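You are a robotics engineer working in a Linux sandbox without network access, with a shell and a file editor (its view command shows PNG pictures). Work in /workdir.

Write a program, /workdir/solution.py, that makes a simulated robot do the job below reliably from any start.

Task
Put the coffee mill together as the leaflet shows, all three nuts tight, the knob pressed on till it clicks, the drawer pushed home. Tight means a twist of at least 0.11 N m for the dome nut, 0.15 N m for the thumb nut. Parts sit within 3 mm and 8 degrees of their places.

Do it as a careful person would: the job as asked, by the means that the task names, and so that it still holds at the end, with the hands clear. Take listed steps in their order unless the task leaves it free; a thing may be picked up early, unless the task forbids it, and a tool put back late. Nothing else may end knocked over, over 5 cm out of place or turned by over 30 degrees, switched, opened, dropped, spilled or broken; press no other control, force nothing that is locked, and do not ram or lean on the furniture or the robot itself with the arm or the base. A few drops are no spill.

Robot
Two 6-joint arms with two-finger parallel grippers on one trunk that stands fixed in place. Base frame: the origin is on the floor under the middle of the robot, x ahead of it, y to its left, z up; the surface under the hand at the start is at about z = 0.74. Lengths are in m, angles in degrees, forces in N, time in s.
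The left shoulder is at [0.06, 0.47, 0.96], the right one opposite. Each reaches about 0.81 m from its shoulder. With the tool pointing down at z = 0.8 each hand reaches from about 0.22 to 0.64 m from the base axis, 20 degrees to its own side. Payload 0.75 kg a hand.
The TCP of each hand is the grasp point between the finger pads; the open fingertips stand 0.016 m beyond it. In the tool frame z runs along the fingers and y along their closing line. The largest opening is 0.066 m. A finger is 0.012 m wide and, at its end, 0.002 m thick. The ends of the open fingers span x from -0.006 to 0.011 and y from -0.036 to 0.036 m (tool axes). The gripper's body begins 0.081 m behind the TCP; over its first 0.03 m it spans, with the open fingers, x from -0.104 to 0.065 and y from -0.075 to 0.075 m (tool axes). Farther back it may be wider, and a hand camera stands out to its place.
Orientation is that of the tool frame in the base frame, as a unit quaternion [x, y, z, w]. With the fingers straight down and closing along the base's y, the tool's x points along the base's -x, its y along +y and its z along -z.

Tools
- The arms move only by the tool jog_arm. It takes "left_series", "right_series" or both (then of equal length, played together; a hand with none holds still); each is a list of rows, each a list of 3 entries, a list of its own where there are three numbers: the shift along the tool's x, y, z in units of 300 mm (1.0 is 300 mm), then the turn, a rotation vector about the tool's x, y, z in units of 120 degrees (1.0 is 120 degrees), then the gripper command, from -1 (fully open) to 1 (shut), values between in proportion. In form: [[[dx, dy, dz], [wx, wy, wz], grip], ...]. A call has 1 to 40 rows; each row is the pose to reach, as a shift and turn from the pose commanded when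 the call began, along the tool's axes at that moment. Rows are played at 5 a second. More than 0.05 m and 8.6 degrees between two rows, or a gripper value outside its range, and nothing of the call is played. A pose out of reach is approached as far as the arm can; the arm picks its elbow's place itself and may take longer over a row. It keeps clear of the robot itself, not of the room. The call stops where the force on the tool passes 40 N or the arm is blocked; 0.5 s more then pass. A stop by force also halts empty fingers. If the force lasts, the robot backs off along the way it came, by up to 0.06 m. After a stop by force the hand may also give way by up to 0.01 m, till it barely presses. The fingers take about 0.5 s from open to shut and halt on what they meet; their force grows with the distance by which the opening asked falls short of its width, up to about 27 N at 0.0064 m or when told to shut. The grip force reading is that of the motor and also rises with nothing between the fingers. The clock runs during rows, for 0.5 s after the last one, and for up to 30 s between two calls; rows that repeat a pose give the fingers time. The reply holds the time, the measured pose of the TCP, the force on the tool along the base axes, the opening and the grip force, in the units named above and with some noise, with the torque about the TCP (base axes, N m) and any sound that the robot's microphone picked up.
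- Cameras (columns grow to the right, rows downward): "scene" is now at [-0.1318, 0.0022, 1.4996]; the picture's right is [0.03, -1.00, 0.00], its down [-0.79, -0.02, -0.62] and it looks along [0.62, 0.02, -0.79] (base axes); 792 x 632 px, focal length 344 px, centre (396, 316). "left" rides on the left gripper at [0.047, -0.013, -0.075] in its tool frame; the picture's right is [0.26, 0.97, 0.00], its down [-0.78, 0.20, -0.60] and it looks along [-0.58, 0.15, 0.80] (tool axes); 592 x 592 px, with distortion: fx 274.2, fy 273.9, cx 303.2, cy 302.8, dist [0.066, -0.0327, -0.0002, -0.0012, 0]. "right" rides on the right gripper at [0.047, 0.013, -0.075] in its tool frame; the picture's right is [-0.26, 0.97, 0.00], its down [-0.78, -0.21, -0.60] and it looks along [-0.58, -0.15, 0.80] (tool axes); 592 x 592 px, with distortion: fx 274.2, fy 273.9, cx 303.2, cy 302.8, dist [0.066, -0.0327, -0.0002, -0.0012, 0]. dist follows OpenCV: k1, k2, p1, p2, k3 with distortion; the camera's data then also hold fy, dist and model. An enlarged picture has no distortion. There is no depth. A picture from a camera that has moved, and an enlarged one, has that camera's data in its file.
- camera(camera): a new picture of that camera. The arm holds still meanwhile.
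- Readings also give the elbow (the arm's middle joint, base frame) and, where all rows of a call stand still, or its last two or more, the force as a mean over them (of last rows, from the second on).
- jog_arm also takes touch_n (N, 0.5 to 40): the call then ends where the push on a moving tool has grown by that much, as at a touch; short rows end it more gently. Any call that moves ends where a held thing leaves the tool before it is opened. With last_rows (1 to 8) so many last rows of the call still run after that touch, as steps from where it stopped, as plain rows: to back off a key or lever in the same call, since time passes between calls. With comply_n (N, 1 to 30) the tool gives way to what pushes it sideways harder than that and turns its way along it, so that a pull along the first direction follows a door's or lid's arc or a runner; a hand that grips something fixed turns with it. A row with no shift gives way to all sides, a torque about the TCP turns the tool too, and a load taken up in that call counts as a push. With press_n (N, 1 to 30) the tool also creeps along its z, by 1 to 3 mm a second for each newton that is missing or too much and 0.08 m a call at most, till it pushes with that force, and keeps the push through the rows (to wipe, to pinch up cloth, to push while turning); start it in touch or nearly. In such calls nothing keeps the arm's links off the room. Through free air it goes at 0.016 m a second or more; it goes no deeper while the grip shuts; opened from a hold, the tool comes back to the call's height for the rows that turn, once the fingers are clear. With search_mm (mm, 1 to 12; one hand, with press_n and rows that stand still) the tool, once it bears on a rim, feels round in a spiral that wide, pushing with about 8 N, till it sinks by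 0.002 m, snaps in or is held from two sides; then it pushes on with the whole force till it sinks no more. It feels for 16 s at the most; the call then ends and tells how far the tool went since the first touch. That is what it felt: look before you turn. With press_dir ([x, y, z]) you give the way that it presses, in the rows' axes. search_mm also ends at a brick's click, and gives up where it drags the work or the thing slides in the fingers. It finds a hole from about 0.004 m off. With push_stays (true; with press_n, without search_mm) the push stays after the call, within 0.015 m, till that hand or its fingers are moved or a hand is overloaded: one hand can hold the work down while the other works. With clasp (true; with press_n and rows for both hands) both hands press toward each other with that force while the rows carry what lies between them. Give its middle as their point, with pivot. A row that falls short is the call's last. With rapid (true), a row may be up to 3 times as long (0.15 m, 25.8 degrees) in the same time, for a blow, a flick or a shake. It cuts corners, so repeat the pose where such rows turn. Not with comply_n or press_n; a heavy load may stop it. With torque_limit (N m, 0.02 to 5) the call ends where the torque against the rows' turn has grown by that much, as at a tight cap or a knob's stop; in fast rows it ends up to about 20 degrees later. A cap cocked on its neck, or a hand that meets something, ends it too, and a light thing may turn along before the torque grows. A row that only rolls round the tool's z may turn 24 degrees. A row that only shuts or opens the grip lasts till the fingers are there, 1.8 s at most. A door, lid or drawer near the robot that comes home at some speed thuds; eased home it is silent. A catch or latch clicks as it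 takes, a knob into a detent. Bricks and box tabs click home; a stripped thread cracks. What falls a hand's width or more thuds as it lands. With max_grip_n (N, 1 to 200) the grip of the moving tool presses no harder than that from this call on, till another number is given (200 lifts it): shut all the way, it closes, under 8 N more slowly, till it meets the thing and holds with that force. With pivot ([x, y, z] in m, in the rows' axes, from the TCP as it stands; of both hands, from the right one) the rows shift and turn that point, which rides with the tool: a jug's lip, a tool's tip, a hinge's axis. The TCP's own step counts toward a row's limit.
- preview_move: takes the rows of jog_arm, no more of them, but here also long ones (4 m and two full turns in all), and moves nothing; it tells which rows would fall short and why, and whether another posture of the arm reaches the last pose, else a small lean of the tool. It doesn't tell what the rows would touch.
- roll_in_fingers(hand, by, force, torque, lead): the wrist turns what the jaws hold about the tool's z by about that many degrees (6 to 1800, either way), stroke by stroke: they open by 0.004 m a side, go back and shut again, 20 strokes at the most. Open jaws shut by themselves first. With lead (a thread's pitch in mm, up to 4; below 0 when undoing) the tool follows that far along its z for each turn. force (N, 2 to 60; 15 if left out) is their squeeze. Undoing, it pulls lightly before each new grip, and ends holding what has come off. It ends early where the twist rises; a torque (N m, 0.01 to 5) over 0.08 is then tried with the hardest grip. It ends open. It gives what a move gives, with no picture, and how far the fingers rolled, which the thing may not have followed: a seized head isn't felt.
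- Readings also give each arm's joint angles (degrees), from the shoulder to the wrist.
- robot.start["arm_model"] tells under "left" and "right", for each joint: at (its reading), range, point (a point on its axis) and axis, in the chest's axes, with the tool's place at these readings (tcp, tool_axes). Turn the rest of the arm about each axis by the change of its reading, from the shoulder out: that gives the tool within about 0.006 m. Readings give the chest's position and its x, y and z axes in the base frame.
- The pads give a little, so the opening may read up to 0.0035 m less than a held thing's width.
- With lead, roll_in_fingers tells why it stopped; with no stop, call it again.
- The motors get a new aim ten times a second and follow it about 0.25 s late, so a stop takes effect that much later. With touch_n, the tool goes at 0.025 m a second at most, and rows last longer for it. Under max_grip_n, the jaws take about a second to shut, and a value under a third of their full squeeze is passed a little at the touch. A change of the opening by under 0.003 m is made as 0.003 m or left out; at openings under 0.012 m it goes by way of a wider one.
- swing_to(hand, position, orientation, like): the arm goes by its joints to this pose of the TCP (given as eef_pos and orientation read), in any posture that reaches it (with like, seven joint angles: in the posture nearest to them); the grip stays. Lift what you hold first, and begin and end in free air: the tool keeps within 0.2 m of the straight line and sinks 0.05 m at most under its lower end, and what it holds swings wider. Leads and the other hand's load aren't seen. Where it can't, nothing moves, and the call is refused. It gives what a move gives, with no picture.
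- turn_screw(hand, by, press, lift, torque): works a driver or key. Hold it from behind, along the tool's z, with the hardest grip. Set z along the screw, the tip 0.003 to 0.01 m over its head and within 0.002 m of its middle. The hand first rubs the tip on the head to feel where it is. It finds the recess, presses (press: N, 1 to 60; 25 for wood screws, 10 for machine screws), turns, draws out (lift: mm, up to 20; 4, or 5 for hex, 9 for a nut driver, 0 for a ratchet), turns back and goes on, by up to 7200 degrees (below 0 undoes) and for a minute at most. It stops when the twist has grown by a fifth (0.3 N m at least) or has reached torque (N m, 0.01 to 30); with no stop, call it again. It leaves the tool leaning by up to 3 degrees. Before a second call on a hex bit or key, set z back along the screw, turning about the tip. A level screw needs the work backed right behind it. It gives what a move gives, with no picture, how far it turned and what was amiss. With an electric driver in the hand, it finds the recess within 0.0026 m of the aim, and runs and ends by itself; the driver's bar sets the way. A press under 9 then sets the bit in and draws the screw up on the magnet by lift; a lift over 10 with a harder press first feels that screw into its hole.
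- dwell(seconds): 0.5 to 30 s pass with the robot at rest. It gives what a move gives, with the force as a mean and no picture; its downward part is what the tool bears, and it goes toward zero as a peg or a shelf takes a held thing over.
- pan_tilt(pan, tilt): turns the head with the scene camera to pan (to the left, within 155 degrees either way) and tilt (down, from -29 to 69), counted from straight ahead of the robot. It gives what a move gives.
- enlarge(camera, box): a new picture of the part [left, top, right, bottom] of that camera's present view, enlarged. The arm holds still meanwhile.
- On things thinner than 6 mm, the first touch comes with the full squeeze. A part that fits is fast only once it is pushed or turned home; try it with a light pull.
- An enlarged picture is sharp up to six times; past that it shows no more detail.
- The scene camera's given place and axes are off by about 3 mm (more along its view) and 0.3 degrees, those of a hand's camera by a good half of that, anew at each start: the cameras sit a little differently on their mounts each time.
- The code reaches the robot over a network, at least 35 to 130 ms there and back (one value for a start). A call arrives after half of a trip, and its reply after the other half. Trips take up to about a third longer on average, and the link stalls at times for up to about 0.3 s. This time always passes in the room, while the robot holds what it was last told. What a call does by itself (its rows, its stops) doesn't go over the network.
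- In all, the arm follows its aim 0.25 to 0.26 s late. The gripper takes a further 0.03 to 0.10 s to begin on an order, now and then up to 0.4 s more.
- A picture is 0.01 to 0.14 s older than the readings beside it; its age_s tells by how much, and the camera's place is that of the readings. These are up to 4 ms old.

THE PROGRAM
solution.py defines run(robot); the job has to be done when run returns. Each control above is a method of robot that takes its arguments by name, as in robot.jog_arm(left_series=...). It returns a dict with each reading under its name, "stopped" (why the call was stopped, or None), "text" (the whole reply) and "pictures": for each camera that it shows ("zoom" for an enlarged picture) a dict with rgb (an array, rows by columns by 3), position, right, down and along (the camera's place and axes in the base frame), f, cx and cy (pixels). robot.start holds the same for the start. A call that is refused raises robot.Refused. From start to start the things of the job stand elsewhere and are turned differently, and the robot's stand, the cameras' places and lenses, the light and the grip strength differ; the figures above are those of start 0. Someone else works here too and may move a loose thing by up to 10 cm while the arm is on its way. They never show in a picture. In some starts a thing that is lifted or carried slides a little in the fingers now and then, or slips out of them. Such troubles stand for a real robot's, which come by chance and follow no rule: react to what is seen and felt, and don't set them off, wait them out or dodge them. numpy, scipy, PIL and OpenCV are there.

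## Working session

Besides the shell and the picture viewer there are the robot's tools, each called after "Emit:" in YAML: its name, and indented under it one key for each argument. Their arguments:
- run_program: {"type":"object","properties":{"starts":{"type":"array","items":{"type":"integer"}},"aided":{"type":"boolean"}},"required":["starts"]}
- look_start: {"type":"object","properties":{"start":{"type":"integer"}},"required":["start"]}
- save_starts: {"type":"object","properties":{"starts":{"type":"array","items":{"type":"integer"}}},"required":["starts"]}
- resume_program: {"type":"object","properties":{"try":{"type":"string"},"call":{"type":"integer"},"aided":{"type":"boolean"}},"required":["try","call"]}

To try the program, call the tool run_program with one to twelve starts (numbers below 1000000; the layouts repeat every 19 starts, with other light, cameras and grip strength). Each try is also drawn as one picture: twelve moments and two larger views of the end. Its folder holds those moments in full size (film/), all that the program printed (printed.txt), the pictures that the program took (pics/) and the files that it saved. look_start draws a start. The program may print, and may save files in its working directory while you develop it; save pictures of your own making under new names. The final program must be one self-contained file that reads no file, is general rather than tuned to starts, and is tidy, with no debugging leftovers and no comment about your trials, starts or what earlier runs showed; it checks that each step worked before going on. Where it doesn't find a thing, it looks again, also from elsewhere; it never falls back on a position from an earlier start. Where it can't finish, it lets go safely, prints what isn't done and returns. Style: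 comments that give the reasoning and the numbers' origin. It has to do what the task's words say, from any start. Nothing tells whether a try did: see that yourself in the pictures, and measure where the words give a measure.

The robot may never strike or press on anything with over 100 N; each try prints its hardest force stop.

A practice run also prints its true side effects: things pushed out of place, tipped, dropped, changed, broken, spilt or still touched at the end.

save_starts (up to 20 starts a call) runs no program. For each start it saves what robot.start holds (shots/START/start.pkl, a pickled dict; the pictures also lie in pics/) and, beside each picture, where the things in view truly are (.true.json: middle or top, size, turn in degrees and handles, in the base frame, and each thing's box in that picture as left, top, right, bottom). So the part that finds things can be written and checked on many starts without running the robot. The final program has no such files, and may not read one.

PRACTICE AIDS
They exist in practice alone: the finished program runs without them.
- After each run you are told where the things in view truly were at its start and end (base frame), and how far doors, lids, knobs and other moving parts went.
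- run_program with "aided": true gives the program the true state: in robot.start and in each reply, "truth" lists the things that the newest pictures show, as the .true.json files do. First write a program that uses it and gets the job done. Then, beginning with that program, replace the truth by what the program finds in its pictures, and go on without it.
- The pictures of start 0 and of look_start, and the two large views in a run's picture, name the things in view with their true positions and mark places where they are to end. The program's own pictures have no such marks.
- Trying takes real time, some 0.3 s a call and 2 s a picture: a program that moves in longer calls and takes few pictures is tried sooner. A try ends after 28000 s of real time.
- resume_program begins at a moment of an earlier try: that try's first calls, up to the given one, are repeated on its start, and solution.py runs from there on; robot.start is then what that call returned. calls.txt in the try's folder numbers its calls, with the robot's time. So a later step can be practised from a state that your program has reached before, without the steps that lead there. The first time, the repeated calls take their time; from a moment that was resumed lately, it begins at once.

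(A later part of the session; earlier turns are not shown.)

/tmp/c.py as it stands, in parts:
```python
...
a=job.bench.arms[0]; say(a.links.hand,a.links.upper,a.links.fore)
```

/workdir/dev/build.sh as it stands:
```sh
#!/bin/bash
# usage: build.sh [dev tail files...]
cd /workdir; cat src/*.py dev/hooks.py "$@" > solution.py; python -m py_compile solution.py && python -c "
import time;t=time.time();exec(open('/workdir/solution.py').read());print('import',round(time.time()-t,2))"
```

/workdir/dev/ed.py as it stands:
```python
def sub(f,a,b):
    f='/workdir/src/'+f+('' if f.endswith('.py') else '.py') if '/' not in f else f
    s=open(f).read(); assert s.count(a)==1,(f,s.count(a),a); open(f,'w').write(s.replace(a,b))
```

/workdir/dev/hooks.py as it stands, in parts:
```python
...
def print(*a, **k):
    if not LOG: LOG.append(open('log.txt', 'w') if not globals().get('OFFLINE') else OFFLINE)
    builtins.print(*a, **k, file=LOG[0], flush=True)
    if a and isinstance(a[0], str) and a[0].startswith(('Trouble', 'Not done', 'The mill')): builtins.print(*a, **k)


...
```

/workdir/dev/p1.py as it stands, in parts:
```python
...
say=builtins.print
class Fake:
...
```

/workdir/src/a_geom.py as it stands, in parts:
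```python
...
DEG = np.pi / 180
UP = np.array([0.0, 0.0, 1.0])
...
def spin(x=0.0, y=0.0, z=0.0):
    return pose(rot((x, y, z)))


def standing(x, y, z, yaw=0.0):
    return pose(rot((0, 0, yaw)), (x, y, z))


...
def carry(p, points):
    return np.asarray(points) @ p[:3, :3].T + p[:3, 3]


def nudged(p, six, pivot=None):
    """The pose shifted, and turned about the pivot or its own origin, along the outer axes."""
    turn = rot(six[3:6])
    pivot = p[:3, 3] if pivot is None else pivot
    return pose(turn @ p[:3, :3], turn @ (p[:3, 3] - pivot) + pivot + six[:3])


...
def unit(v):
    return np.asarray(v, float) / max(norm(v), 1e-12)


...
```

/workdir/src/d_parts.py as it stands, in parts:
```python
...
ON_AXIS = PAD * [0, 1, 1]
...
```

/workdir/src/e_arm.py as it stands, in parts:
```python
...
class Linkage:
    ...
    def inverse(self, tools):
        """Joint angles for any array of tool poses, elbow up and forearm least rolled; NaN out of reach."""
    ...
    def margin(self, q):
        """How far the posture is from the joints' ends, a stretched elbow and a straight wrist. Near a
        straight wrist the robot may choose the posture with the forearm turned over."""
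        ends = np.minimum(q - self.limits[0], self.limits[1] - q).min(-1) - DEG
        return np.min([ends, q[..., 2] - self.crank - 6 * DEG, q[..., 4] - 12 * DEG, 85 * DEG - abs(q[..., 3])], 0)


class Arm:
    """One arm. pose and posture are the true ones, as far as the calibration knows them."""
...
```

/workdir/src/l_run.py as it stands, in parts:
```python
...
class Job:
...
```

```bash
cd /workdir; cat > dev/tidy.sh <<'E'
#!/bin/bash
# usage: tidy.sh OUT [tail files]
cd /workdir; out=$1; shift; cat src/*.py | grep -v '# dev$' | cat - "$@" > $out; python -m py_compile $out && wc -l $out
E
chmod +x dev/tidy.sh; dev/tidy.sh /tmp/final.py; python -m pyflakes /tmp/final.py 2>&1 | head; grep -n "dev\|print(" /tmp/final.py; awk 'length>130' /tmp/final.py | wc -l; head -12 /tmp/final.py
cat > /tmp/s.py <<'E'
import sys; sys.argv=['x']
__name__='m'
exec(open('/workdir/dev/p1.py').read())
job=Job(Fake(0)); a=job.bench.arms[0]
for p in ((.40,.06,.925),(.35,.1,.84),(.45,0,.84),(.33,.2,.84),(.42,.02,.92)):
    tool=standing(*p)@spin(y=np.pi); across=unit(np.cross(UP,tool[:3,3]-a.links.shoulder))
    q=a.links.inverse(np.array([nudged(tool,np.r_[0,0,0,l*DEG*across],carry(tool,ON_AXIS)) for l in (-2.5,0,2.5)]))
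    say(p,(q/DEG).round(1).tolist(), (a.links.margin(q)/DEG).round())
E
python /tmp/s.py; (time python dev/p1.py 3 8) 2>&1 | tail -8 | cut -c1-300
```

```text
2545 /tmp/final.py
python3.13: No module named pyflakes
2110:            print("The knob has borne 30 N, but no click was heard.")
2528:                print(f"Trouble: {trouble}.")
2541:        print("Not done: " + ", ".join(name for name, _ in steps) + "." if steps else "The mill is put together.")
16
from collections import namedtuple
from copy import copy
from functools import partial
from itertools import combinations, product

import cv2
import numpy as np
from scipy.optimize import least_squares
from scipy.spatial import ConvexHull, KDTree
from scipy.spatial.transform import Rotation

MM = 0.001
(0.4, 0.06, 0.925) [[50.3, 36.5, 61.4, -0.0, 79.6, 50.3], [50.3, 38.8, 57.3, -0.0, 83.9, 50.3], [50.3, 41.3, 52.9, -0.0, 88.4, 50.3]] [33. 30. 28.]
(0.35, 0.1, 0.84) [[51.9, 30.0, 90.2, -0.0, 57.4, 51.9], [51.9, 31.5, 87.4, -0.0, 61.1, 51.9], [51.9, 33.1, 84.6, -0.0, 64.8, 51.9]] [39. 38. 36.]
(0.45, 0, 0.84) [[50.3, nan, nan, nan, nan, nan], [50.3, nan, nan, nan, nan, nan], [50.3, nan, nan, nan, nan, nan]] [nan nan nan]
(0.33, 0.2, 0.84) [[45.0, 16.4, 113.3, -0.0, 47.8, 45.0], [45.0, 17.7, 111.1, -0.0, 51.2, 45.0], [45.0, 19.1, 108.8, -0.0, 54.6, 45.0]] [36. 39. 43.]
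(0.42, 0.02, 0.92) [[51.3, 49.7, 38.2, -0.0, 89.6, 51.3], [51.3, 54.1, 29.7, -0.0, 96.2, 51.3], [51.3, nan, nan, nan, nan, nan]] [19. 12. nan]
The mill is put together.
3 [360.  30.] 135 knob:r0.8/2 ring:l0.0/0 case:l1.2/0 cone:l0.0/0 ring:l0.3/0 hopper:r0.5/20 thumb:l2.1/15 thumb:r1.9/20 bush:l0.2/10 spring:l0.2/0 collar:r2.2/10 crank:r1.9/10 dome:r0.9/10 [l az150 dir305 tilt70 up1] knob:r1.3/2 knob:r2.2/40 drawer:l4.4/28 t 938 calls 945 cpu 24
The mill is put together.
8 [360. -30.] 150 +spring crank:r0.5/0 case:r2.7/10 cone:l0.3/10 ring:l1.7/10 hopper:r0.3/10 thumb:r0.0/0 thumb:l0.0/0 bush:l0.9/20 spring:l0.9/10 collar:r0.3/0 crank:r0.6/0 dome:r0.4/0 [r az240 dir50 tilt70 up1] knob:r3.8/40 drawer:l4.9/28 t 805 calls 853 cpu 13

real	0m38.042s
user	0m37.679s
sys	0m0.487s
```

```bash
cd /workdir; cat > solution.py <<'E'
import time
def run(robot):
    a = time.time(); robot.dwell(seconds=8); b = time.time()
    print('timing probe', time.strftime('%H:%M:%S', time.gmtime(a)), round(b - a, 1))
    raise RuntimeError('timing probe only')
E
```

```text
(no output)
```

Emit:
run_program:
  starts: [1,2,3,4,5,6]
  aided: true

```text
start 1: the program crashed; ended at 9 s after 1 calls; force stops 0; side effects: none; picture: runs/052_start1/film.png
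truly, at the start (base frame, m): mill case middle [0.374, 0.015, 0.786], turned 111.0 degrees; cone burr middle [0.433, 0.292, 0.796], turned -53.0 degrees; ring burr middle [0.575, 0.14, 0.751], turned 68.0 degrees; bean hopper middle [0.397, -0.265, 0.759], turned -110.0 degrees; shaft bush middle [0.503, 0.524, 0.749], turned -99.0 degrees; burr spring middle [0.321, 0.227, 0.748], turned 91.0 degrees; thrust collar middle [0.6, -0.22, 0.744], turned 178.0 degrees; mill crank middle [0.562, 0.029, 0.752], turned 112.0 degrees; grounds drawer middle [0.558, -0.081, 0.76], turned 72.0 degrees; thumb nut middle [0.504, 0.264, 0.751], turned -94.0 degrees; thumb nut middle [0.645, -0.183, 0.751], turned 68.0 degrees; dome nut middle [0.521, -0.275, 0.748], turned 28.0 degrees; crank knob middle [0.582, -0.418, 0.753], turned 148.0 degrees
truly, at the end (base frame, m): mill case middle [0.374, 0.015, 0.786], turned 111.0 degrees; cone burr middle [0.433, 0.292, 0.796], turned -53.0 degrees; ring burr middle [0.575, 0.14, 0.751], turned 68.0 degrees; bean hopper middle [0.397, -0.265, 0.759], turned -110.0 degrees; shaft bush middle [0.503, 0.524, 0.749], turned -99.0 degrees; burr spring middle [0.321, 0.227, 0.748], turned 91.0 degrees; thrust collar middle [0.6, -0.22, 0.744], turned 178.0 degrees; mill crank middle [0.562, 0.029, 0.752], turned 112.0 degrees; grounds drawer middle [0.558, -0.081, 0.76], turned 72.0 degrees; thumb nut middle [0.504, 0.264, 0.751], turned -94.0 degrees; thumb nut middle [0.645, -0.183, 0.751], turned 68.0 degrees; dome nut middle [0.521, -0.275, 0.748], turned 28.0 degrees; crank knob middle [0.582, -0.418, 0.753], turned 148.0 degrees
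timing probe 08:37:40 5.0
Traceback (most recent call last):
  File "solution.py", line 5, in run
    raise RuntimeError('timing probe only')
RuntimeError: timing probe only

start 2: the program crashed; ended at 9 s after 1 calls; force stops 0; side effects: none; picture: runs/052_start2/film.png
truly, at the start (base frame, m): mill case middle [0.476, 0.104, 0.786], turned 176.0 degrees; cone burr middle [0.322, 0.41, 0.796], turned -38.0 degrees; ring burr middle [0.354, 0.294, 0.751], turned 177.0 degrees; bean hopper middle [0.486, -0.097, 0.759], turned -128.0 degrees; shaft bush middle [0.429, 0.287, 0.749], turned 62.0 degrees; burr spring middle [0.518, 0.536, 0.748], turned -86.0 degrees; thrust collar middle [0.325, -0.024, 0.744], turned -98.0 degrees; mill crank middle [0.353, -0.105, 0.752], turned 95.0 degrees; grounds drawer middle [0.528, 0.291, 0.76], turned -117.0 degrees; thumb nut middle [0.309, 0.145, 0.751], turned 129.0 degrees; thumb nut middle [0.635, -0.141, 0.751], turned 122.0 degrees; dome nut middle [0.427, -0.228, 0.748], turned -169.0 degrees; crank knob middle [0.319, -0.308, 0.753], turned 131.0 degrees
truly, at the end (base frame, m): mill case middle [0.476, 0.104, 0.786], turned 176.0 degrees; cone burr middle [0.322, 0.41, 0.796], turned -38.0 degrees; ring burr middle [0.354, 0.294, 0.751], turned 177.0 degrees; bean hopper middle [0.486, -0.097, 0.759], turned -128.0 degrees; shaft bush middle [0.429, 0.287, 0.749], turned 62.0 degrees; burr spring middle [0.518, 0.536, 0.748], turned -86.0 degrees; thrust collar middle [0.325, -0.024, 0.744], turned -98.0 degrees; mill crank middle [0.353, -0.105, 0.752], turned 95.0 degrees; grounds drawer middle [0.528, 0.291, 0.76], turned -117.0 degrees; thumb nut middle [0.309, 0.145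, 0.751], turned 129.0 degrees; thumb nut middle [0.635, -0.141, 0.751], turned 122.0 degrees; dome nut middle [0.427, -0.228, 0.748], turned -169.0 degrees; crank knob middle [0.319, -0.308, 0.753], turned 131.0 degrees
timing probe 08:37:41 4.8
Traceback (most recent call last):
  File "solution.py", line 5, in run
    raise RuntimeError('timing probe only')
RuntimeError: timing probe only

start 3: the program crashed; ended at 9 s after 1 calls; force stops 0; side effects: none; picture: runs/052_start3/film.png
truly, at the start (base frame, m): mill case middle [0.511, 0.061, 0.786], turned 36.0 degrees; cone burr middle [0.476, 0.489, 0.796], turned 144.0 degrees; ring burr middle [0.296, 0.106, 0.751], turned 173.0 degrees; bean hopper middle [0.513, -0.174, 0.759], turned -65.0 degrees; shaft bush middle [0.44, 0.299, 0.749], turned 14.0 degrees; burr spring middle [0.455, 0.354, 0.748], turned 177.0 degrees; thrust collar middle [0.324, -0.4, 0.744], turned 82.0 degrees; mill crank middle [0.332, -0.275, 0.752], turned -12.0 degrees; grounds drawer middle [0.392, 0.47, 0.76], turned -1.0 degrees; thumb nut middle [0.438, 0.244, 0.751], turned 76.0 degrees; thumb nut middle [0.414, -0.304, 0.751], turned 33.0 degrees; dome nut middle [0.452, -0.354, 0.748], turned 97.0 degrees; crank knob middle [0.313, -0.018, 0.753], turned 138.0 degrees; parts block middle [0.5, 0.39, 0.752], turned -90.0 degrees
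truly, at the end (base frame, m): mill case middle [0.511, 0.061, 0.786], turned 36.0 degrees; cone burr middle [0.476, 0.489, 0.796], turned 144.0 degrees; ring burr middle [0.296, 0.106, 0.751], turned 173.0 degrees; bean hopper middle [0.513, -0.174, 0.759], turned -65.0 degrees; shaft bush middle [0.44, 0.299, 0.749], turned 14.0 degrees; burr spring middle [0.455, 0.354, 0.748], turned 177.0 degrees; thrust collar middle [0.324, -0.4, 0.744], turned 82.0 degrees; mill crank middle [0.332, -0.275, 0.752], turned -12.0 degrees; grounds drawer middle [0.392, 0.47, 0.76], turned -1.0 degrees; thumb nut middle [0.438, 0.244, 0.751], turned 76.0 degrees; thumb nut middle [0.414, -0.304, 0.751], turned 33.0 degrees; dome nut middle [0.452, -0.354, 0.748], turned 97.0 degrees; crank knob middle [0.313, -0.018, 0.753], turned 138.0 degrees; parts block middle [0.5, 0.39, 0.752], turned -90.0 degrees
timing probe 08:38:06 3.9
Traceback (most recent call last):
  File "solution.py", line 5, in run
    raise RuntimeError('timing probe only')
RuntimeError: timing probe only

start 4: the program crashed; ended at 9 s after 1 calls; force stops 0; side effects: none; picture: runs/052_start4/film.png
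truly, at the start (base frame, m): mill case middle [0.25, -0.143, 0.786], turned 85.0 degrees; ring burr middle [0.379, 0.056, 0.751], turned 27.0 degrees; bean hopper middle [0.443, -0.131, 0.759], turned -118.0 degrees; shaft bush middle [0.499, 0.303, 0.749], turned -16.0 degrees; burr spring middle [0.226, 0.419, 0.748], turned 64.0 degrees; thrust collar middle [0.35, -0.368, 0.744], turned 122.0 degrees; mill crank middle [0.485, 0.053, 0.752], turned -111.0 degrees; grounds drawer middle [0.356, 0.162, 0.76], turned -118.0 degrees; thumb nut middle [0.483, 0.144, 0.751], turned 135.0 degrees; thumb nut middle [0.261, 0.166, 0.751], turned 140.0 degrees; dome nut middle [0.415, -0.274, 0.748], turned -42.0 degrees; crank knob middle [0.331, -0.46, 0.753], turned -166.0 degrees; coffee mill leaflet middle [0.647, 0.038, 0.873], turned -87.0 degrees
truly, at the end (base frame, m): mill case middle [0.25, -0.143, 0.786], turned 85.0 degrees; ring burr middle [0.379, 0.056, 0.751], turned 27.0 degrees; bean hopper middle [0.443, -0.131, 0.759], turned -118.0 degrees; shaft bush middle [0.499, 0.303, 0.749], turned -16.0 degrees; burr spring middle [0.226, 0.419, 0.748], turned 64.0 degrees; thrust collar middle [0.35, -0.368, 0.744], turned 122.0 degrees; mill crank middle [0.485, 0.053, 0.752], turned -111.0 degrees; grounds drawer middle [0.356, 0.162, 0.76], turned -118.0 degrees; thumb nut middle [0.483, 0.144, 0.751], turned 135.0 degrees; thumb nut middle [0.261, 0.166, 0.751], turned 140.0 degrees; dome nut middle [0.415, -0.274, 0.748], turned -42.0 degrees; crank knob middle [0.331, -0.46, 0.753], turned -166.0 degrees; coffee mill leaflet middle [0.647, 0.038, 0.873], turned -87.0 degrees
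timing probe 08:37:39 4.5
Traceback (most recent call last):
  File "solution.py", line 5, in run
    raise RuntimeError('timing probe only')
RuntimeError: timing probe only

start 5: the program crashed; ended at 9 s after 1 calls; force stops 0; side effects: none; picture: runs/052_start5/film.png
truly, at the start (base frame, m): mill case middle [0.498, 0.101, 0.786], turned 90.0 degrees; cone burr middle [0.291, 0.321, 0.749], turned -91.0 degrees; ring burr middle [0.366, 0.174, 0.751], turned -164.0 degrees; bean hopper middle [0.484, -0.135, 0.759], turned 68.0 degrees; shaft bush middle [0.53, 0.449, 0.749], turned 167.0 degrees; burr spring middle [0.278, 0.376, 0.748], turned -59.0 degrees; thrust collar middle [0.45, -0.276, 0.744], turned 43.0 degrees; mill crank middle [0.304, -0.159, 0.752], turned 116.0 degrees; grounds drawer middle [0.38, 0.479, 0.76], turned 90.0 degrees; thumb nut middle [0.368, -0.036, 0.751], turned -21.0 degrees; thumb nut middle [0.264, 0.068, 0.751], turned 132.0 degrees; dome nut middle [0.336, -0.279, 0.748], turned -152.0 degrees; crank knob middle [0.316, 0.066, 0.753], turned -102.0 degrees; parts block middle [0.394, 0.33, 0.752], turned -80.0 degrees; coffee mill leaflet middle [0.699, 0.063, 0.873], turned -88.0 degrees
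truly, at the end (base frame, m): mill case middle [0.498, 0.101, 0.786], turned 90.0 degrees; cone burr middle [0.291, 0.321, 0.749], turned -91.0 degrees; ring burr middle [0.366, 0.174, 0.751], turned -164.0 degrees; bean hopper middle [0.484, -0.135, 0.759], turned 68.0 degrees; shaft bush middle [0.53, 0.449, 0.749], turned 167.0 degrees; burr spring middle [0.278, 0.376, 0.748], turned -59.0 degrees; thrust collar middle [0.45, -0.276, 0.744], turned 43.0 degrees; mill crank middle [0.304, -0.159, 0.752], turned 116.0 degrees; grounds drawer middle [0.38, 0.479, 0.76], turned 90.0 degrees; thumb nut middle [0.368, -0.036, 0.751], turned -21.0 degrees; thumb nut middle [0.264, 0.068, 0.751], turned 132.0 degrees; dome nut middle [0.336, -0.279, 0.748], turned -152.0 degrees; crank knob middle [0.316, 0.066, 0.753], turned -102.0 degrees; parts block middle [0.394, 0.33, 0.752], turned -80.0 degrees; coffee mill leaflet middle [0.699, 0.063, 0.873], turned -88.0 degrees
timing probe 08:38:02 3.9
Traceback (most recent call last):
  File "solution.py", line 5, in run
    raise RuntimeError('timing probe only')
RuntimeError: timing probe only

start 6: the program crashed; ended at 9 s after 1 calls; force stops 0; side effects: none; picture: runs/052_start6/film.png
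truly, at the start (base frame, m): mill case middle [0.449, 0.098, 0.786], turned -3.0 degrees; cone burr middle [0.425, 0.573, 0.796], turned 66.0 degrees; ring burr middle [0.664, 0.425, 0.751], turned 76.0 degrees; bean hopper middle [0.563, -0.067, 0.759], turned 0.0 degrees; shaft bush middle [0.354, 0.397, 0.749], turned 147.0 degrees; burr spring middle [0.425, 0.291, 0.748], turned -160.0 degrees; thrust collar middle [0.342, -0.022, 0.744], turned -12.0 degrees; mill crank middle [0.497, -0.275, 0.752], turned 69.0 degrees; grounds drawer middle [0.521, 0.252, 0.76], turned 24.0 degrees; thumb nut middle [0.371, 0.241, 0.751], turned 146.0 degrees; thumb nut middle [0.557, -0.16, 0.751], turned -37.0 degrees; dome nut middle [0.504, -0.196, 0.748], turned -145.0 degrees; crank knob middle [0.409, -0.281, 0.753], turned -146.0 degrees
truly, at the end (base frame, m): mill case middle [0.449, 0.098, 0.786], turned -3.0 degrees; cone burr middle [0.425, 0.573, 0.796], turned 66.0 degrees; ring burr middle [0.664, 0.425, 0.751], turned 76.0 degrees; bean hopper middle [0.563, -0.067, 0.759], turned 0.0 degrees; shaft bush middle [0.354, 0.397, 0.749], turned 147.0 degrees; burr spring middle [0.425, 0.291, 0.748], turned -160.0 degrees; thrust collar middle [0.342, -0.022, 0.744], turned -12.0 degrees; mill crank middle [0.497, -0.275, 0.752], turned 69.0 degrees; grounds drawer middle [0.521, 0.252, 0.76], turned 24.0 degrees; thumb nut middle [0.371, 0.241, 0.751], turned 146.0 degrees; thumb nut middle [0.557, -0.16, 0.751], turned -37.0 degrees; dome nut middle [0.504, -0.196, 0.748], turned -145.0 degrees; crank knob middle [0.409, -0.281, 0.753], turned -146.0 degrees
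timing probe 08:37:40 4.7
Traceback (most recent call last):
  File "solution.py", line 5, in run
    raise RuntimeError('timing probe only')
RuntimeError: timing probe only
```

Emit:
run_program:
  starts: [7]
  aided: true

```text
start 7: the program crashed; ended at 9 s after 1 calls; force stops 0; side effects: none; picture: runs/053_start7/film.png
truly, at the start (base frame, m): mill case middle [0.454, 0.121, 0.786], turned 82.0 degrees; cone burr middle [0.55, 0.282, 0.796], turned 103.0 degrees; ring burr middle [0.319, 0.145, 0.751], turned 41.0 degrees; bean hopper middle [0.463, -0.198, 0.759], turned -4.0 degrees; shaft bush middle [0.532, 0.409, 0.749], turned 149.0 degrees; burr spring middle [0.534, 0.478, 0.748], turned -67.0 degrees; thrust collar middle [0.334, -0.103, 0.744], turned -149.0 degrees; mill crank middle [0.407, -0.336, 0.752], turned 141.0 degrees; grounds drawer middle [0.448, 0.287, 0.76], turned -95.0 degrees; thumb nut middle [0.321, 0.056, 0.751], turned 74.0 degrees; thumb nut middle [0.325, 0.259, 0.751], turned -63.0 degrees; dome nut middle [0.53, -0.288, 0.748], turned -44.0 degrees; crank knob middle [0.507, -0.054, 0.753], turned 54.0 degrees; coffee mill leaflet middle [0.727, 0.095, 0.873], turned -78.0 degrees
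truly, at the end (base frame, m): mill case middle [0.454, 0.121, 0.786], turned 82.0 degrees; cone burr middle [0.55, 0.282, 0.796], turned 103.0 degrees; ring burr middle [0.319, 0.145, 0.751], turned 41.0 degrees; bean hopper middle [0.463, -0.198, 0.759], turned -4.0 degrees; shaft bush middle [0.532, 0.409, 0.749], turned 149.0 degrees; burr spring middle [0.534, 0.478, 0.748], turned -67.0 degrees; thrust collar middle [0.334, -0.103, 0.744], turned -149.0 degrees; mill crank middle [0.407, -0.336, 0.752], turned 141.0 degrees; grounds drawer middle [0.448, 0.287, 0.76], turned -95.0 degrees; thumb nut middle [0.321, 0.056, 0.751], turned 74.0 degrees; thumb nut middle [0.325, 0.259, 0.751], turned -63.0 degrees; dome nut middle [0.53, -0.288, 0.748], turned -44.0 degrees; crank knob middle [0.507, -0.054, 0.753], turned 54.0 degrees; coffee mill leaflet middle [0.727, 0.095, 0.873], turned -78.0 degrees
timing probe 08:38:46 4.4
Traceback (most recent call last):
  File "solution.py", line 5, in run
    raise RuntimeError('timing probe only')
RuntimeError: timing probe only
```

```bash
cd /workdir; python - <<'E'
import sys; sys.path.insert(0,'dev')
from ed import sub
sub('a_geom','from collections import namedtuple\n','''"""Puts the coffee mill together as its leaflet shows.

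Every part is found by fitting a model of its edges to the pictures. The arms are too inexact to go by their
readings, so a held part and its seat are measured in the same picture, and the last millimetres are crept.
Each step checks its result. After a mishap the hands are cleared, the table is searched anew and the step
is begun again.
"""
from collections import namedtuple
''')
E
cat > dev/t_cap.py <<'E'

import calendar
_jog, _END = Arm.jog, calendar.timegm(time.strptime('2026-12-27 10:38', '%Y-%m-%d %H:%M'))
def _capped(self, *a, **k):
    if time.time() > _END: builtins.print('cut off by my practice clock'); raise SystemExit
    return _jog(self, *a, **k)
Arm.jog = _capped
E
bash dev/build.sh dev/t_cap.py
```

```text
(no output)
```

Emit:
run_program:
  starts: [76,79,80,83]

```text
start 76: the program ran to its end; ended at 1785 s after 1216 calls; force stops 0; side effects: none; picture: runs/054_start76/film.png
truly, at the start (base frame, m): mill case middle [0.414, 0.022, 0.786], turned -87.0 degrees; cone burr middle [0.498, 0.165, 0.796], turned 35.0 degrees; ring burr middle [0.309, 0.328, 0.751], turned 58.0 degrees; bean hopper middle [0.627, -0.275, 0.759], turned -20.0 degrees; shaft bush middle [0.598, 0.236, 0.749], turned 125.0 degrees; burr spring middle [0.45, 0.328, 0.748], turned -17.0 degrees; thrust collar middle [0.415, -0.384, 0.744], turned -62.0 degrees; mill crank middle [0.352, -0.258, 0.752], turned -51.0 degrees; grounds drawer middle [0.344, 0.219, 0.76], turned -8.0 degrees; thumb nut middle [0.413, 0.407, 0.751], turned 20.0 degrees; thumb nut middle [0.526, -0.028, 0.751], turned 21.0 degrees; dome nut middle [0.357, -0.137, 0.748], turned 158.0 degrees; crank knob middle [0.459, -0.146, 0.753], turned -41.0 degrees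; parts block middle [0.5, 0.39, 0.752], turned -90.0 degrees
truly, at the end (base frame, m): mill case middle [0.363, -0.028, 0.786], turned 157.0 degrees; cone burr middle [0.363, -0.028, 0.856], turned -26.0 degrees; ring burr middle [0.363, -0.028, 0.823], turned 67.0 degrees; bean hopper middle [0.364, -0.028, 0.839], turned -23.0 degrees; shaft bush middle [0.363, -0.028, 0.858], turned 67.0 degrees; burr spring middle [0.362, -0.028, 0.875], turned -67.0 degrees; thrust collar middle [0.362, -0.028, 0.887], turned -35.0 degrees; mill crank middle [0.329, -0.013, 0.905], turned 156.0 degrees; grounds drawer middle [0.375, 0.001, 0.77], turned 157.0 degrees; thumb nut middle [0.298, -0.001, 0.835], turned -66.0 degrees; thumb nut middle [0.427, -0.056, 0.835], turned -13.0 degrees; dome nut middle [0.362, -0.028, 0.912], turned -135.0 degrees; crank knob middle [0.295, 0.001, 0.92], turned -139.0 degrees; parts block middle [0.5, 0.39, 0.752], turned -90.0 degrees
The mill is put together.
calls 1216 t 1784.9 pics 287 cpu 242

start 79: the program ran to its end; ended at 1893 s after 1264 calls; force stops 0; side effects: none; picture: runs/054_start79/film.png
truly, at the start (base frame, m): mill case middle [0.511, 0.061, 0.786], turned 36.0 degrees; cone burr middle [0.476, 0.489, 0.796], turned 144.0 degrees; ring burr middle [0.296, 0.106, 0.751], turned 173.0 degrees; bean hopper middle [0.513, -0.174, 0.759], turned -65.0 degrees; shaft bush middle [0.44, 0.299, 0.749], turned 14.0 degrees; burr spring middle [0.455, 0.354, 0.748], turned 177.0 degrees; thrust collar middle [0.324, -0.4, 0.744], turned 82.0 degrees; mill crank middle [0.332, -0.275, 0.752], turned -12.0 degrees; grounds drawer middle [0.392, 0.47, 0.76], turned -1.0 degrees; thumb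 nut middle [0.438, 0.244, 0.751], turned 76.0 degrees; thumb nut middle [0.414, -0.304, 0.751], turned 33.0 degrees; dome nut middle [0.452, -0.354, 0.748], turned 97.0 degrees; crank knob middle [0.313, -0.018, 0.753], turned 138.0 degrees; parts block middle [0.5, 0.39, 0.752], turned -90.0 degrees
truly, at the end (base frame, m): mill case middle [0.342, 0.021, 0.786], turned 134.0 degrees; cone burr middle [0.34, 0.021, 0.856], turned 123.0 degrees; ring burr middle [0.342, 0.021, 0.823], turned 134.0 degrees; bean hopper middle [0.341, 0.02, 0.839], turned -46.0 degrees; shaft bush middle [0.34, 0.021, 0.858], turned -46.0 degrees; burr spring middle [0.34, 0.021, 0.875], turned 133.0 degrees; thrust collar middle [0.339, 0.022, 0.887], turned -6.0 degrees; mill crank middle [0.313, 0.048, 0.904], turned 135.0 degrees; grounds drawer middle [0.365, 0.043, 0.77], turned 134.0 degrees; thumb nut middle [0.39, -0.03, 0.835], turned -114.0 degrees; thumb nut middle [0.293, 0.071, 0.835], turned -41.0 degrees; dome nut middle [0.338, 0.022, 0.912], turned 174.0 degrees; crank knob middle [0.287, 0.073, 0.918], turned -128.0 degrees; parts block middle [0.5, 0.39, 0.752], turned -90.0 degrees
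The mill is put together.
calls 1264 t 1893.3 pics 294 cpu 246

start 80: the program ran to its end; ended at 524 s after 323 calls; force stops 0; side effects: none; picture: runs/054_start80/film.png
truly, at the start (base frame, m): mill case middle [0.25, -0.143, 0.786], turned 85.0 degrees; cone burr middle [0.477, 0.414, 0.796], turned -175.0 degrees; ring burr middle [0.379, 0.056, 0.751], turned 27.0 degrees; bean hopper middle [0.443, -0.131, 0.759], turned -118.0 degrees; shaft bush middle [0.499, 0.303, 0.749], turned -16.0 degrees; burr spring middle [0.226, 0.419, 0.748], turned 64.0 degrees; thrust collar middle [0.35, -0.368, 0.744], turned 122.0 degrees; mill crank middle [0.485, 0.053, 0.752], turned -111.0 degrees; grounds drawer middle [0.356, 0.162, 0.76], turned -118.0 degrees; thumb nut middle [0.483, 0.144, 0.751], turned 135.0 degrees; thumb nut middle [0.261, 0.166, 0.751], turned 140.0 degrees; dome nut middle [0.415, -0.274, 0.748], turned -42.0 degrees; crank knob middle [0.331, -0.46, 0.753], turned -166.0 degrees; coffee mill leaflet middle [0.647, 0.038, 0.873], turned -87.0 degrees
truly, at the end (base frame, m): mill case middle [0.327, -0.039, 0.786], turned 134.0 degrees; cone burr middle [0.327, -0.039, 0.856], turned 137.0 degrees; ring burr middle [0.379, 0.056, 0.751], turned 27.0 degrees; bean hopper middle [0.444, -0.184, 0.759], turned -151.0 degrees; shaft bush middle [0.499, 0.303, 0.749], turned -16.0 degrees; burr spring middle [0.226, 0.419, 0.748], turned 64.0 degrees; thrust collar middle [0.35, -0.368, 0.744], turned 122.0 degrees; mill crank middle [0.485, 0.053, 0.752], turned -111.0 degrees; grounds drawer middle [0.356, 0.162, 0.76], turned -118.0 degrees; thumb nut middle [0.483, 0.144, 0.751], turned 135.0 degrees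; thumb nut middle [0.261, 0.166, 0.751], turned 140.0 degrees; dome nut middle [0.415, -0.274, 0.748], turned -42.0 degrees; crank knob middle [0.331, -0.46, 0.753], turned -166.0 degrees; parts block middle [0.401, 0.391, 0.752], turned -89.0 degrees
Trouble: the cone burr is not where it was seen.
Trouble: the cone burr is not where it was seen.
Trouble: the fingers met something above the ring burr.
Trouble: the fingers met something above the ring burr.
Trouble: the fingers met something above the ring burr.
Trouble: the fingers met something above the ring burr.
Trouble: the fingers met something above the ring burr.
Trouble: the fingers met something above the ring burr.
Not done: the ring burr put in, the hopper put in, the first thumb nut tight, the second thumb nut tight, the bush put in, the spring put in, the collar put in, the crank put in, the dome nut tight, the knob pressed on, the drawer pushed home.
calls 323 t 523.8 pics 120 cpu 202

start 83: the program ran to its end; ended at 2490 s after 1619 calls; force stops 0; side effects: none; picture: runs/054_start83/film.png
truly, at the start (base frame, m): mill case middle [0.454, 0.121, 0.786], turned 82.0 degrees; cone burr middle [0.55, 0.282, 0.796], turned 103.0 degrees; ring burr middle [0.319, 0.145, 0.751], turned 41.0 degrees; bean hopper middle [0.463, -0.198, 0.759], turned -4.0 degrees; shaft bush middle [0.532, 0.409, 0.749], turned 149.0 degrees; burr spring middle [0.534, 0.478, 0.748], turned -67.0 degrees; thrust collar middle [0.334, -0.103, 0.744], turned -149.0 degrees; mill crank middle [0.407, -0.336, 0.752], turned 141.0 degrees; grounds drawer middle [0.448, 0.287, 0.76], turned -95.0 degrees; thumb nut middle [0.321, 0.056, 0.751], turned 74.0 degrees; thumb nut middle [0.325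, 0.259, 0.751], turned -63.0 degrees; dome nut middle [0.53, -0.288, 0.748], turned -44.0 degrees; crank knob middle [0.507, -0.054, 0.753], turned 54.0 degrees; parts block middle [0.45, 0.44, 0.752], turned -90.0 degrees; coffee mill leaflet middle [0.727, 0.095, 0.873], turned -78.0 degrees
truly, at the end (base frame, m): mill case middle [0.322, -0.026, 0.786], turned 134.0 degrees; cone burr middle [0.321, -0.026, 0.856], turned -53.0 degrees; ring burr middle [0.322, -0.026, 0.823], turned 134.0 degrees; bean hopper middle [0.322, -0.027, 0.839], turned -46.0 degrees; shaft bush middle [0.322, -0.026, 0.858], turned 89.0 degrees; burr spring middle [0.321, -0.026, 0.875], turned -117.0 degrees; thrust collar middle [0.321, -0.026, 0.887], turned -139.0 degrees; mill crank middle [0.294, -0.001, 0.905], turned 139.0 degrees; grounds drawer middle [0.345, -0.004, 0.77], turned 134.0 degrees; thumb nut middle [0.371, -0.076, 0.835], turned 144.0 degrees; thumb nut middle [0.273, 0.024, 0.835], turned -121.0 degrees; dome nut middle [0.321, -0.025, 0.912], turned -70.0 degrees; crank knob middle [0.267, 0.023, 0.919], turned -24.0 degrees; parts block middle [0.45, 0.44, 0.752], turned -90.0 degrees
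Trouble: the jaws missed the ring burr.
Trouble: the left arm was stopped on its way.
The mill is put together.
calls 1619 t 2490.2 pics 403 cpu 339
```

```bash
cd /workdir; grep -v creep runs/054_start80/log.txt | cut -c1-210 | head -170
```

```text
  rated case 0.52 [ 250.  -144.7] 0 85
  opening -1 51 0.0 18
  rated hopper 0.7 [ 443.2 -131.8] 0 62
  rated parts block 0.34 [761.4  66.1] 0 5
  rated crank 0.68 [497.4  86.5] 0 -110
  rated knob 0.43 [ 315.3 -466.1] 82 12
  rated ring burr 0.31 [ 793.6 -140. ] 102 7
  rated drawer 0.26 [ 610.9 -149. ] 0 -6
  rated collar 0.75 [ 350.5 -370.3] 0 0
  rated thumb nut 0.75 [259.4 164.8] 0 0
  rated thumb nut 0.73 [481.2 143.3] 0 0
  rated bush 0.71 [496.1 302.6] 0 0
  rated spring 0.35 [573.4 -63.2] 90 90
  rated cone burr 0.36 [368.9 314.7] 96 86
  rated ring burr 0.31 [ 793.6 -140. ] 102 7
  rated drawer 0.26 [ 610.9 -149. ] 0 -6
 fit 1 call 15 t 32.7: case [-3.4 -1.3 -3.9] [ 0.7 -0.2 1.7] | case:0.92(400)
calib [ 0.  -0.3 -0.2  1.2 -0.2 -1.8  0.   0.   0.  -0.  -0.   0. ] [-1.7 -0.4] [-0.  -0.  -0.1 -0.1 -0.2  0.2]
 fit 2 call 17 t 36.5: case [ 0.3 1.3 -2.2] [ 0.1 0.3 -0.2] | case:0.79(400)
  opening -1 40 0.28 20
calib [ 0.1 -0.5 -0.   0.9 -0.2 -1.2  0.  -0.   0.  -0.  -0.  -0. ] [-1.1  1. ] [ 0.5  0.5 -0.7  0.   0.1 -0.1]
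 fit 3 call 19 t 42.6: case [-1.5 -0.9 1.6] [ 0.6 0.6 -0.1] | case:0.92(399)
calib [ 0.1 -0.4 -0.   0.9 -0.6 -1.7  0.   0.   0.  -0.  -0.   0. ] [-0.  -0.9] [-0.9  0.1  0.7  0.8  0.6  0.2]
 fit 4 call 22 t 52.4: case [-4.9 9.9 -2.1] [-1.3 -1.6 -1.8] | case:0.94(400)
calib [ 0.2 -0.5  0.2  0.9 -0.5 -1.9 -0.4 -0.6  0.   2.7  0.8 -2.8] [-1.9  0.1] [-0.2  0.6 -0.2 -2.  -0.7 -0.5]
 fit 5 call 24 t 55.8: case [-1.6 0.1 0.5] [ 0.6 0.3 -0.5] | case:0.94(400)
calib [ 0.2 -0.5  0.1  0.9 -0.5 -2.1 -0.1 -0.5 -0.1  2.2  1.  -2.3] [-2.5 -0.4] [-0.9  0.1  0.1  0.7  0.1 -0.9]
 fit 6 call 26 t 62.1: case [5.2 6.2 6.2] [ 0.3 -0.8 -0.1] | case:0.59(400)
 fit 7 call 28 t 65.1: case [1.6 1.1 1.2] [-0.8 -0.6 -0.1] | case:0.98(399)
calib [ 0.2 -0.6  0.2  0.9 -0.5 -2.1 -0.3 -0.5  0.   2.6  0.7 -2.8] [-1.8  0.7] [ 1.2  0.   0.6 -1.6 -1.  -0.1]
  rated drawer 0.3 [ 605.  -104.2] 0 -93
  rated dome nut 0.61 [ 413.3 -274.8] 180 0
  rated drawer 0.3 [ 605.  -104.2] 0 -93
  rated ring burr 0.28 [ 577.  -153.8] 180 0
  rated ring burr 0.28 [ 577.  -153.8] 180 0
  rated drawer 0.31 [725.6  37.2] 0 1
  rated ring burr 0.25 [578.5  17. ] 0 6
  rated drawer 0.31 [725.6  37.2] 0 1
  rated ring burr 0.25 [578.5  17. ] 0 6
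  rated ring burr 0.42 [334.6 160.4] 102 120
  rated drawer 0.59 [329.3 176.3] 0 -117
=== s01 at call 47 t 128.7 cpu 44
slide right [320. -30. 740.] 135.0 ['hopper']
 fit 8 call 50 t 139.8: hopper [-2.  3.9 3.9] [-0.3 -0.1 0.2] | hopper:0.92(400)
 fit 9 call 53 t 141.8: hopper [0.2 0.2 0.4] [-0.2 -0.  0.1] | hopper:0.90(400)
pick hopper right miss [-1.   1.4 -1. ] [-0.4 -0.4  0. ]
gap 0.0208 0.022
 fit 10 call 62 t 149.5: hopper [-0.2 0.1 0.9] [ 0.2 -0.1 -7.1] | hopper:0.76(400)
 fit 11 call 64 t 152.8: hopper [ 0.1 0. -0.1] [-0.1 -0.1 -0.6] | hopper:0.89(400)
down [-0.9 -0.8 -3. ]
 fit 12 call 75 t 168.8: case [-1.1 2.  1. ] [-0.6 -0.1 0.1] | case:0.99(370)
 fit 13 call 78 t 171.0: case [-0.1 0.6 0.4] [-0.2 -0.1 0.1] | case:0.99(293)
pick case right miss [ 0.1  0.1 -0.2] [-0.  -0.   0.1]
gap 0.0422 0.0424
 fit 14 call 87 t 182.7: case [ 0.8 -0.3 -0.9] [0.1 0.1 0.4] | case:1.00(248)
slid [-1.9  6.2] 1
 fit 15 call 91 t 186.6: case [-1.7 -0.2 3. ] [-0.7 -0.4 0.1] | case:0.99(363)
=== s02 at call 91 t 186.6 cpu 53
plan cone burr left 6.98 tilt 37 60
 fit 16 call 94 t 210.8: cone burr [-0.1 1.9 0.1] [0. 0. 4.5] | cone:0.32(386)
Trouble: the cone burr is not where it was seen.
  rated case 0.56 [325.9 -39.7] 0 134
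  opening -1 47 0.04 35
  rated hopper 0.71 [ 444.1 -185.3] 0 29
  rated crank 0.69 [497.4  86.5] 0 -111
  rated drawer 0.6 [327.8 175.2] 0 -118
  rated knob 0.43 [ 315.3 -466.3] 82 14
  rated ring burr 0.31 [ 793.6 -140. ] 102 7
  rated ring burr 0.25 [769.1 -76. ] 102 -20
  rated thumb nut 0.75 [259.5 164.8] 0 0
  rated thumb nut 0.75 [259.5 164.8] 0 0
  rated collar 0.74 [ 350.6 -370.4] 0 0
  rated thumb nut 0.72 [481.1 143.4] 0 0
  rated bush 0.72 [496.5 302.6] 0 0
  rated dome nut 0.41 [ 413.7 -274.6] 180 -90
  rated spring 0.32 [573.4 -63.4] 90 89
  rated cone burr 0.35 [369.5 461. ] 96 -87
  rated ring burr 0.31 [ 793.6 -140. ] 102 7
  rated ring burr 0.25 [769.1 -76. ] 102 -20
  rated ring burr 0.36 [376.9  57.5] 0 30
plan cone burr left 6.19 tilt 37 60
 fit 17 call 114 t 259.9: cone burr [ 3.1 -3.7 0. ] [ 0.  0. -2.2] | cone:0.48(383)
Trouble: the cone burr is not where it was seen.
  rated case 0.56 [325.8 -39.7] 0 134
  opening -1 47 0.05 49
  rated hopper 0.71 [ 444.1 -185.3] 0 29
  rated crank 0.69 [497.4  86.5] 0 -111
  rated drawer 0.61 [327.7 175.2] 0 -118
  rated knob 0.43 [ 315.3 -466.1] 82 12
  rated ring burr 0.43 [392.5 339.7] 180 0
  rated collar 0.75 [ 350.6 -370.4] 0 0
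  rated thumb nut 0.74 [259.4 164.8] 0 0
  rated thumb nut 0.74 [259.4 164.8] 0 0
  rated thumb nut 0.73 [481.1 143.4] 0 0
  rated bush 0.72 [496.6 302.5] 0 0
  rated dome nut 0.47 [ 413.3 -274.4] 180 -90
  rated spring 0.27 [ 593.  -167.8] 90 -109
  rated spring 0.27 [ 632.  -189.7] 90 80
  rated cone burr 0.59 [473.4 414. ] 0 0
  rated spring 0.27 [ 593.  -167.8] 90 -109
  rated spring 0.27 [ 632.  -189.7] 90 80
plan cone burr left 0.16 tilt 10 10
 fit 18 call 131 t 286.2: cone burr [ 6.2 -3.5 2.4] [-0. 0. 0.] | cone:0.86(368)
 fit 19 call 134 t 288.7: cone burr [-0.3 0.1 0.5] [0. 0. 0.] | cone:0.91(369)
pick cone burr left miss [-2.3  0.6  0.1] [-0.1 -0.5  0.1]
gap 0.007 0.0079
 fit 20 call 144 t 297.4: cone burr [ 0.4 0.1 -1.1] [ 0. -1.1 0. ] | cone:0.88(235)
 fit 21 call 147 t 301.9: case [ 0.9 -2.  1.6] [-0.1 -0.1 0.2]; cone burr [ 0.1 -0. -0.2] [-0.1 -0.2 0. ] | case:0.99(311)/0.99(253) cone:0.94(147)/0.92(229)
 fit 22 call 153 t 306.0: case [ 0.  0.1 -0.4] [-0.1 -0.  0. ]; cone burr [ 0.1 -0. -0.3] [-0.1 -0.1 0. ] | case:0.97(310)/0.95(276) cone:0.95(148)/0.91(233)
height cone burr [-0.1  0.6 27. ] 0.3 0
gate [ 0.2 -0.2 -1.8]
left [-1.1  1.1 -3.2] [ 3.2 -6.3 10. ]
 fit 23 call 172 t 319.6: case [-0.  0.  0.2] [ 0. -0. -0.1]; cone burr [ 0. -0.  0.2] [-0.2 2.5 0. ] | case:0.96(278)/0.90(211) cone:0.85(152)/0.87(238)
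height cone burr [0.2 0.3 1.9] 2.2 0
height cone burr [0.2 0.3 1.9] 2.2 0
 fit 24 call 177 t 324.0: case [-0.5 -0.4 0.5] [ 0.1 -0.2 -0.1]; cone burr [ 0.1 0.2 -0.5] [0. 0.1 0. ] | case:0.98(332)/0.81(162) cone:0.96(182)/0.89(360)
height cone burr [0.1 0.2 0.8] 0.1 0
=== s03 at call 177 t 324.0 cpu 110
relay ring burr left [380. 300. 762.] 180 0.0
 fit 25 call 179 t 335.3: ring burr [7.5 1.5 1.4] [ 0. -0.1 0. ] | ring:0.69(338)
 fit 26 call 182 t 337.5: ring burr [ 0.1 -0.3 -0.7] [ 0. 0. -0.] | ring:0.69(334)
Trouble: the fingers met something above the ring burr.
  rated case 0.51 [326.2 -40. ] 0 134
  opening -1 47 0.05 63
  rated hopper 0.71 [ 444.2 -185.3] 0 29
  rated crank 0.69 [497.4  86.5] 0 -111
  rated drawer 0.61 [327.7 175.2] 0 -118
  rated ring burr 0.46 [392.6 339.7] 180 0
  rated knob 0.43 [ 315.3 -466.4] 82 14
  rated thumb nut 0.74 [259.4 164.8] 0 0
  rated thumb nut 0.74 [259.4 164.8] 0 0
  rated collar 0.74 [ 350.5 -370.4] 0 0
  rated thumb nut 0.73 [481.1 143.4] 0 0
  rated bush 0.72 [496.6 302.5] 0 0
  rated dome nut 0.47 [ 413.2 -274.2] 180 -90
  rated spring 0.27 [ 593.  -167.8] 90 -109
  rated spring 0.25 [ 636.9 -190.5] 90 80
  rated spring 0.27 [ 593.  -167.8] 90 -109
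  rated spring 0.25 [ 636.9 -190.5] 90 80
relay ring burr left [380. 300. 762.] 180 0.0
 fit 27 call 206 t 371.6: ring burr [7.5 1.6 1.3] [ 0. -0.1 0.3] | ring:0.71(335)
 fit 28 call 209 t 373.8: ring burr [ 0.4 -0.4 -0.6] [-0. 0. -0.] | ring:0.63(340)
Trouble: the fingers met something above the ring burr.
  rated case 0.51 [325.8 -39.7] 0 134
  opening -1 47 0.05 77
  rated hopper 0.71 [ 444.1 -185.3] 0 29
  rated crank 0.69 [497.4  86.5] 0 -111
  rated drawer 0.61 [327.7 175.3] 0 -118
  rated knob 0.43 [ 315.2 -466.1] 82 12
  rated ring burr 0.4 [392.8 340. ] 180 0
  rated thumb nut 0.74 [259.4 164.8] 0 0
  rated thumb nut 0.74 [259.4 164.7] 0 0
  rated collar 0.74 [ 350.6 -370.4] 0 0
  rated thumb nut 0.73 [481.1 143.4] 0 0
  rated bush 0.72 [496.6 302.5] 0 0
  rated dome nut 0.47 [ 413.2 -274.2] 180 0
  rated spring 0.27 [ 593.  -167.8] 90 -109
  rated spring 0.25 [ 636.9 -190.5] 90 80
  rated spring 0.27 [ 593.  -167.8] 90 -109
  rated spring 0.25 [ 636.9 -190.5] 90 80
relay ring burr left [380. 300. 762.] 180 0.0
 fit 29 call 231 t 406.2: ring burr [7.6 1.2 1.5] [ 0. -0.2 0.2] | ring:0.71(335)
 fit 30 call 234 t 408.5: ring burr [ 0.1 0.2 -0.9] [0. 0.1 0. ] | ring:0.63(342)
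Trouble: the fingers met something above the ring burr.
  rated case 0.52 [325.9 -39.7] 0 134
  opening -1 47 0.07 90
  rated hopper 0.71 [ 444.1 -185.3] 0 29
  rated crank 0.69 [497.4  86.5] 0 -111
  rated drawer 0.61 [327.7 175.2] 0 -118
  rated knob 0.43 [ 315.3 -466.4] 82 14
```

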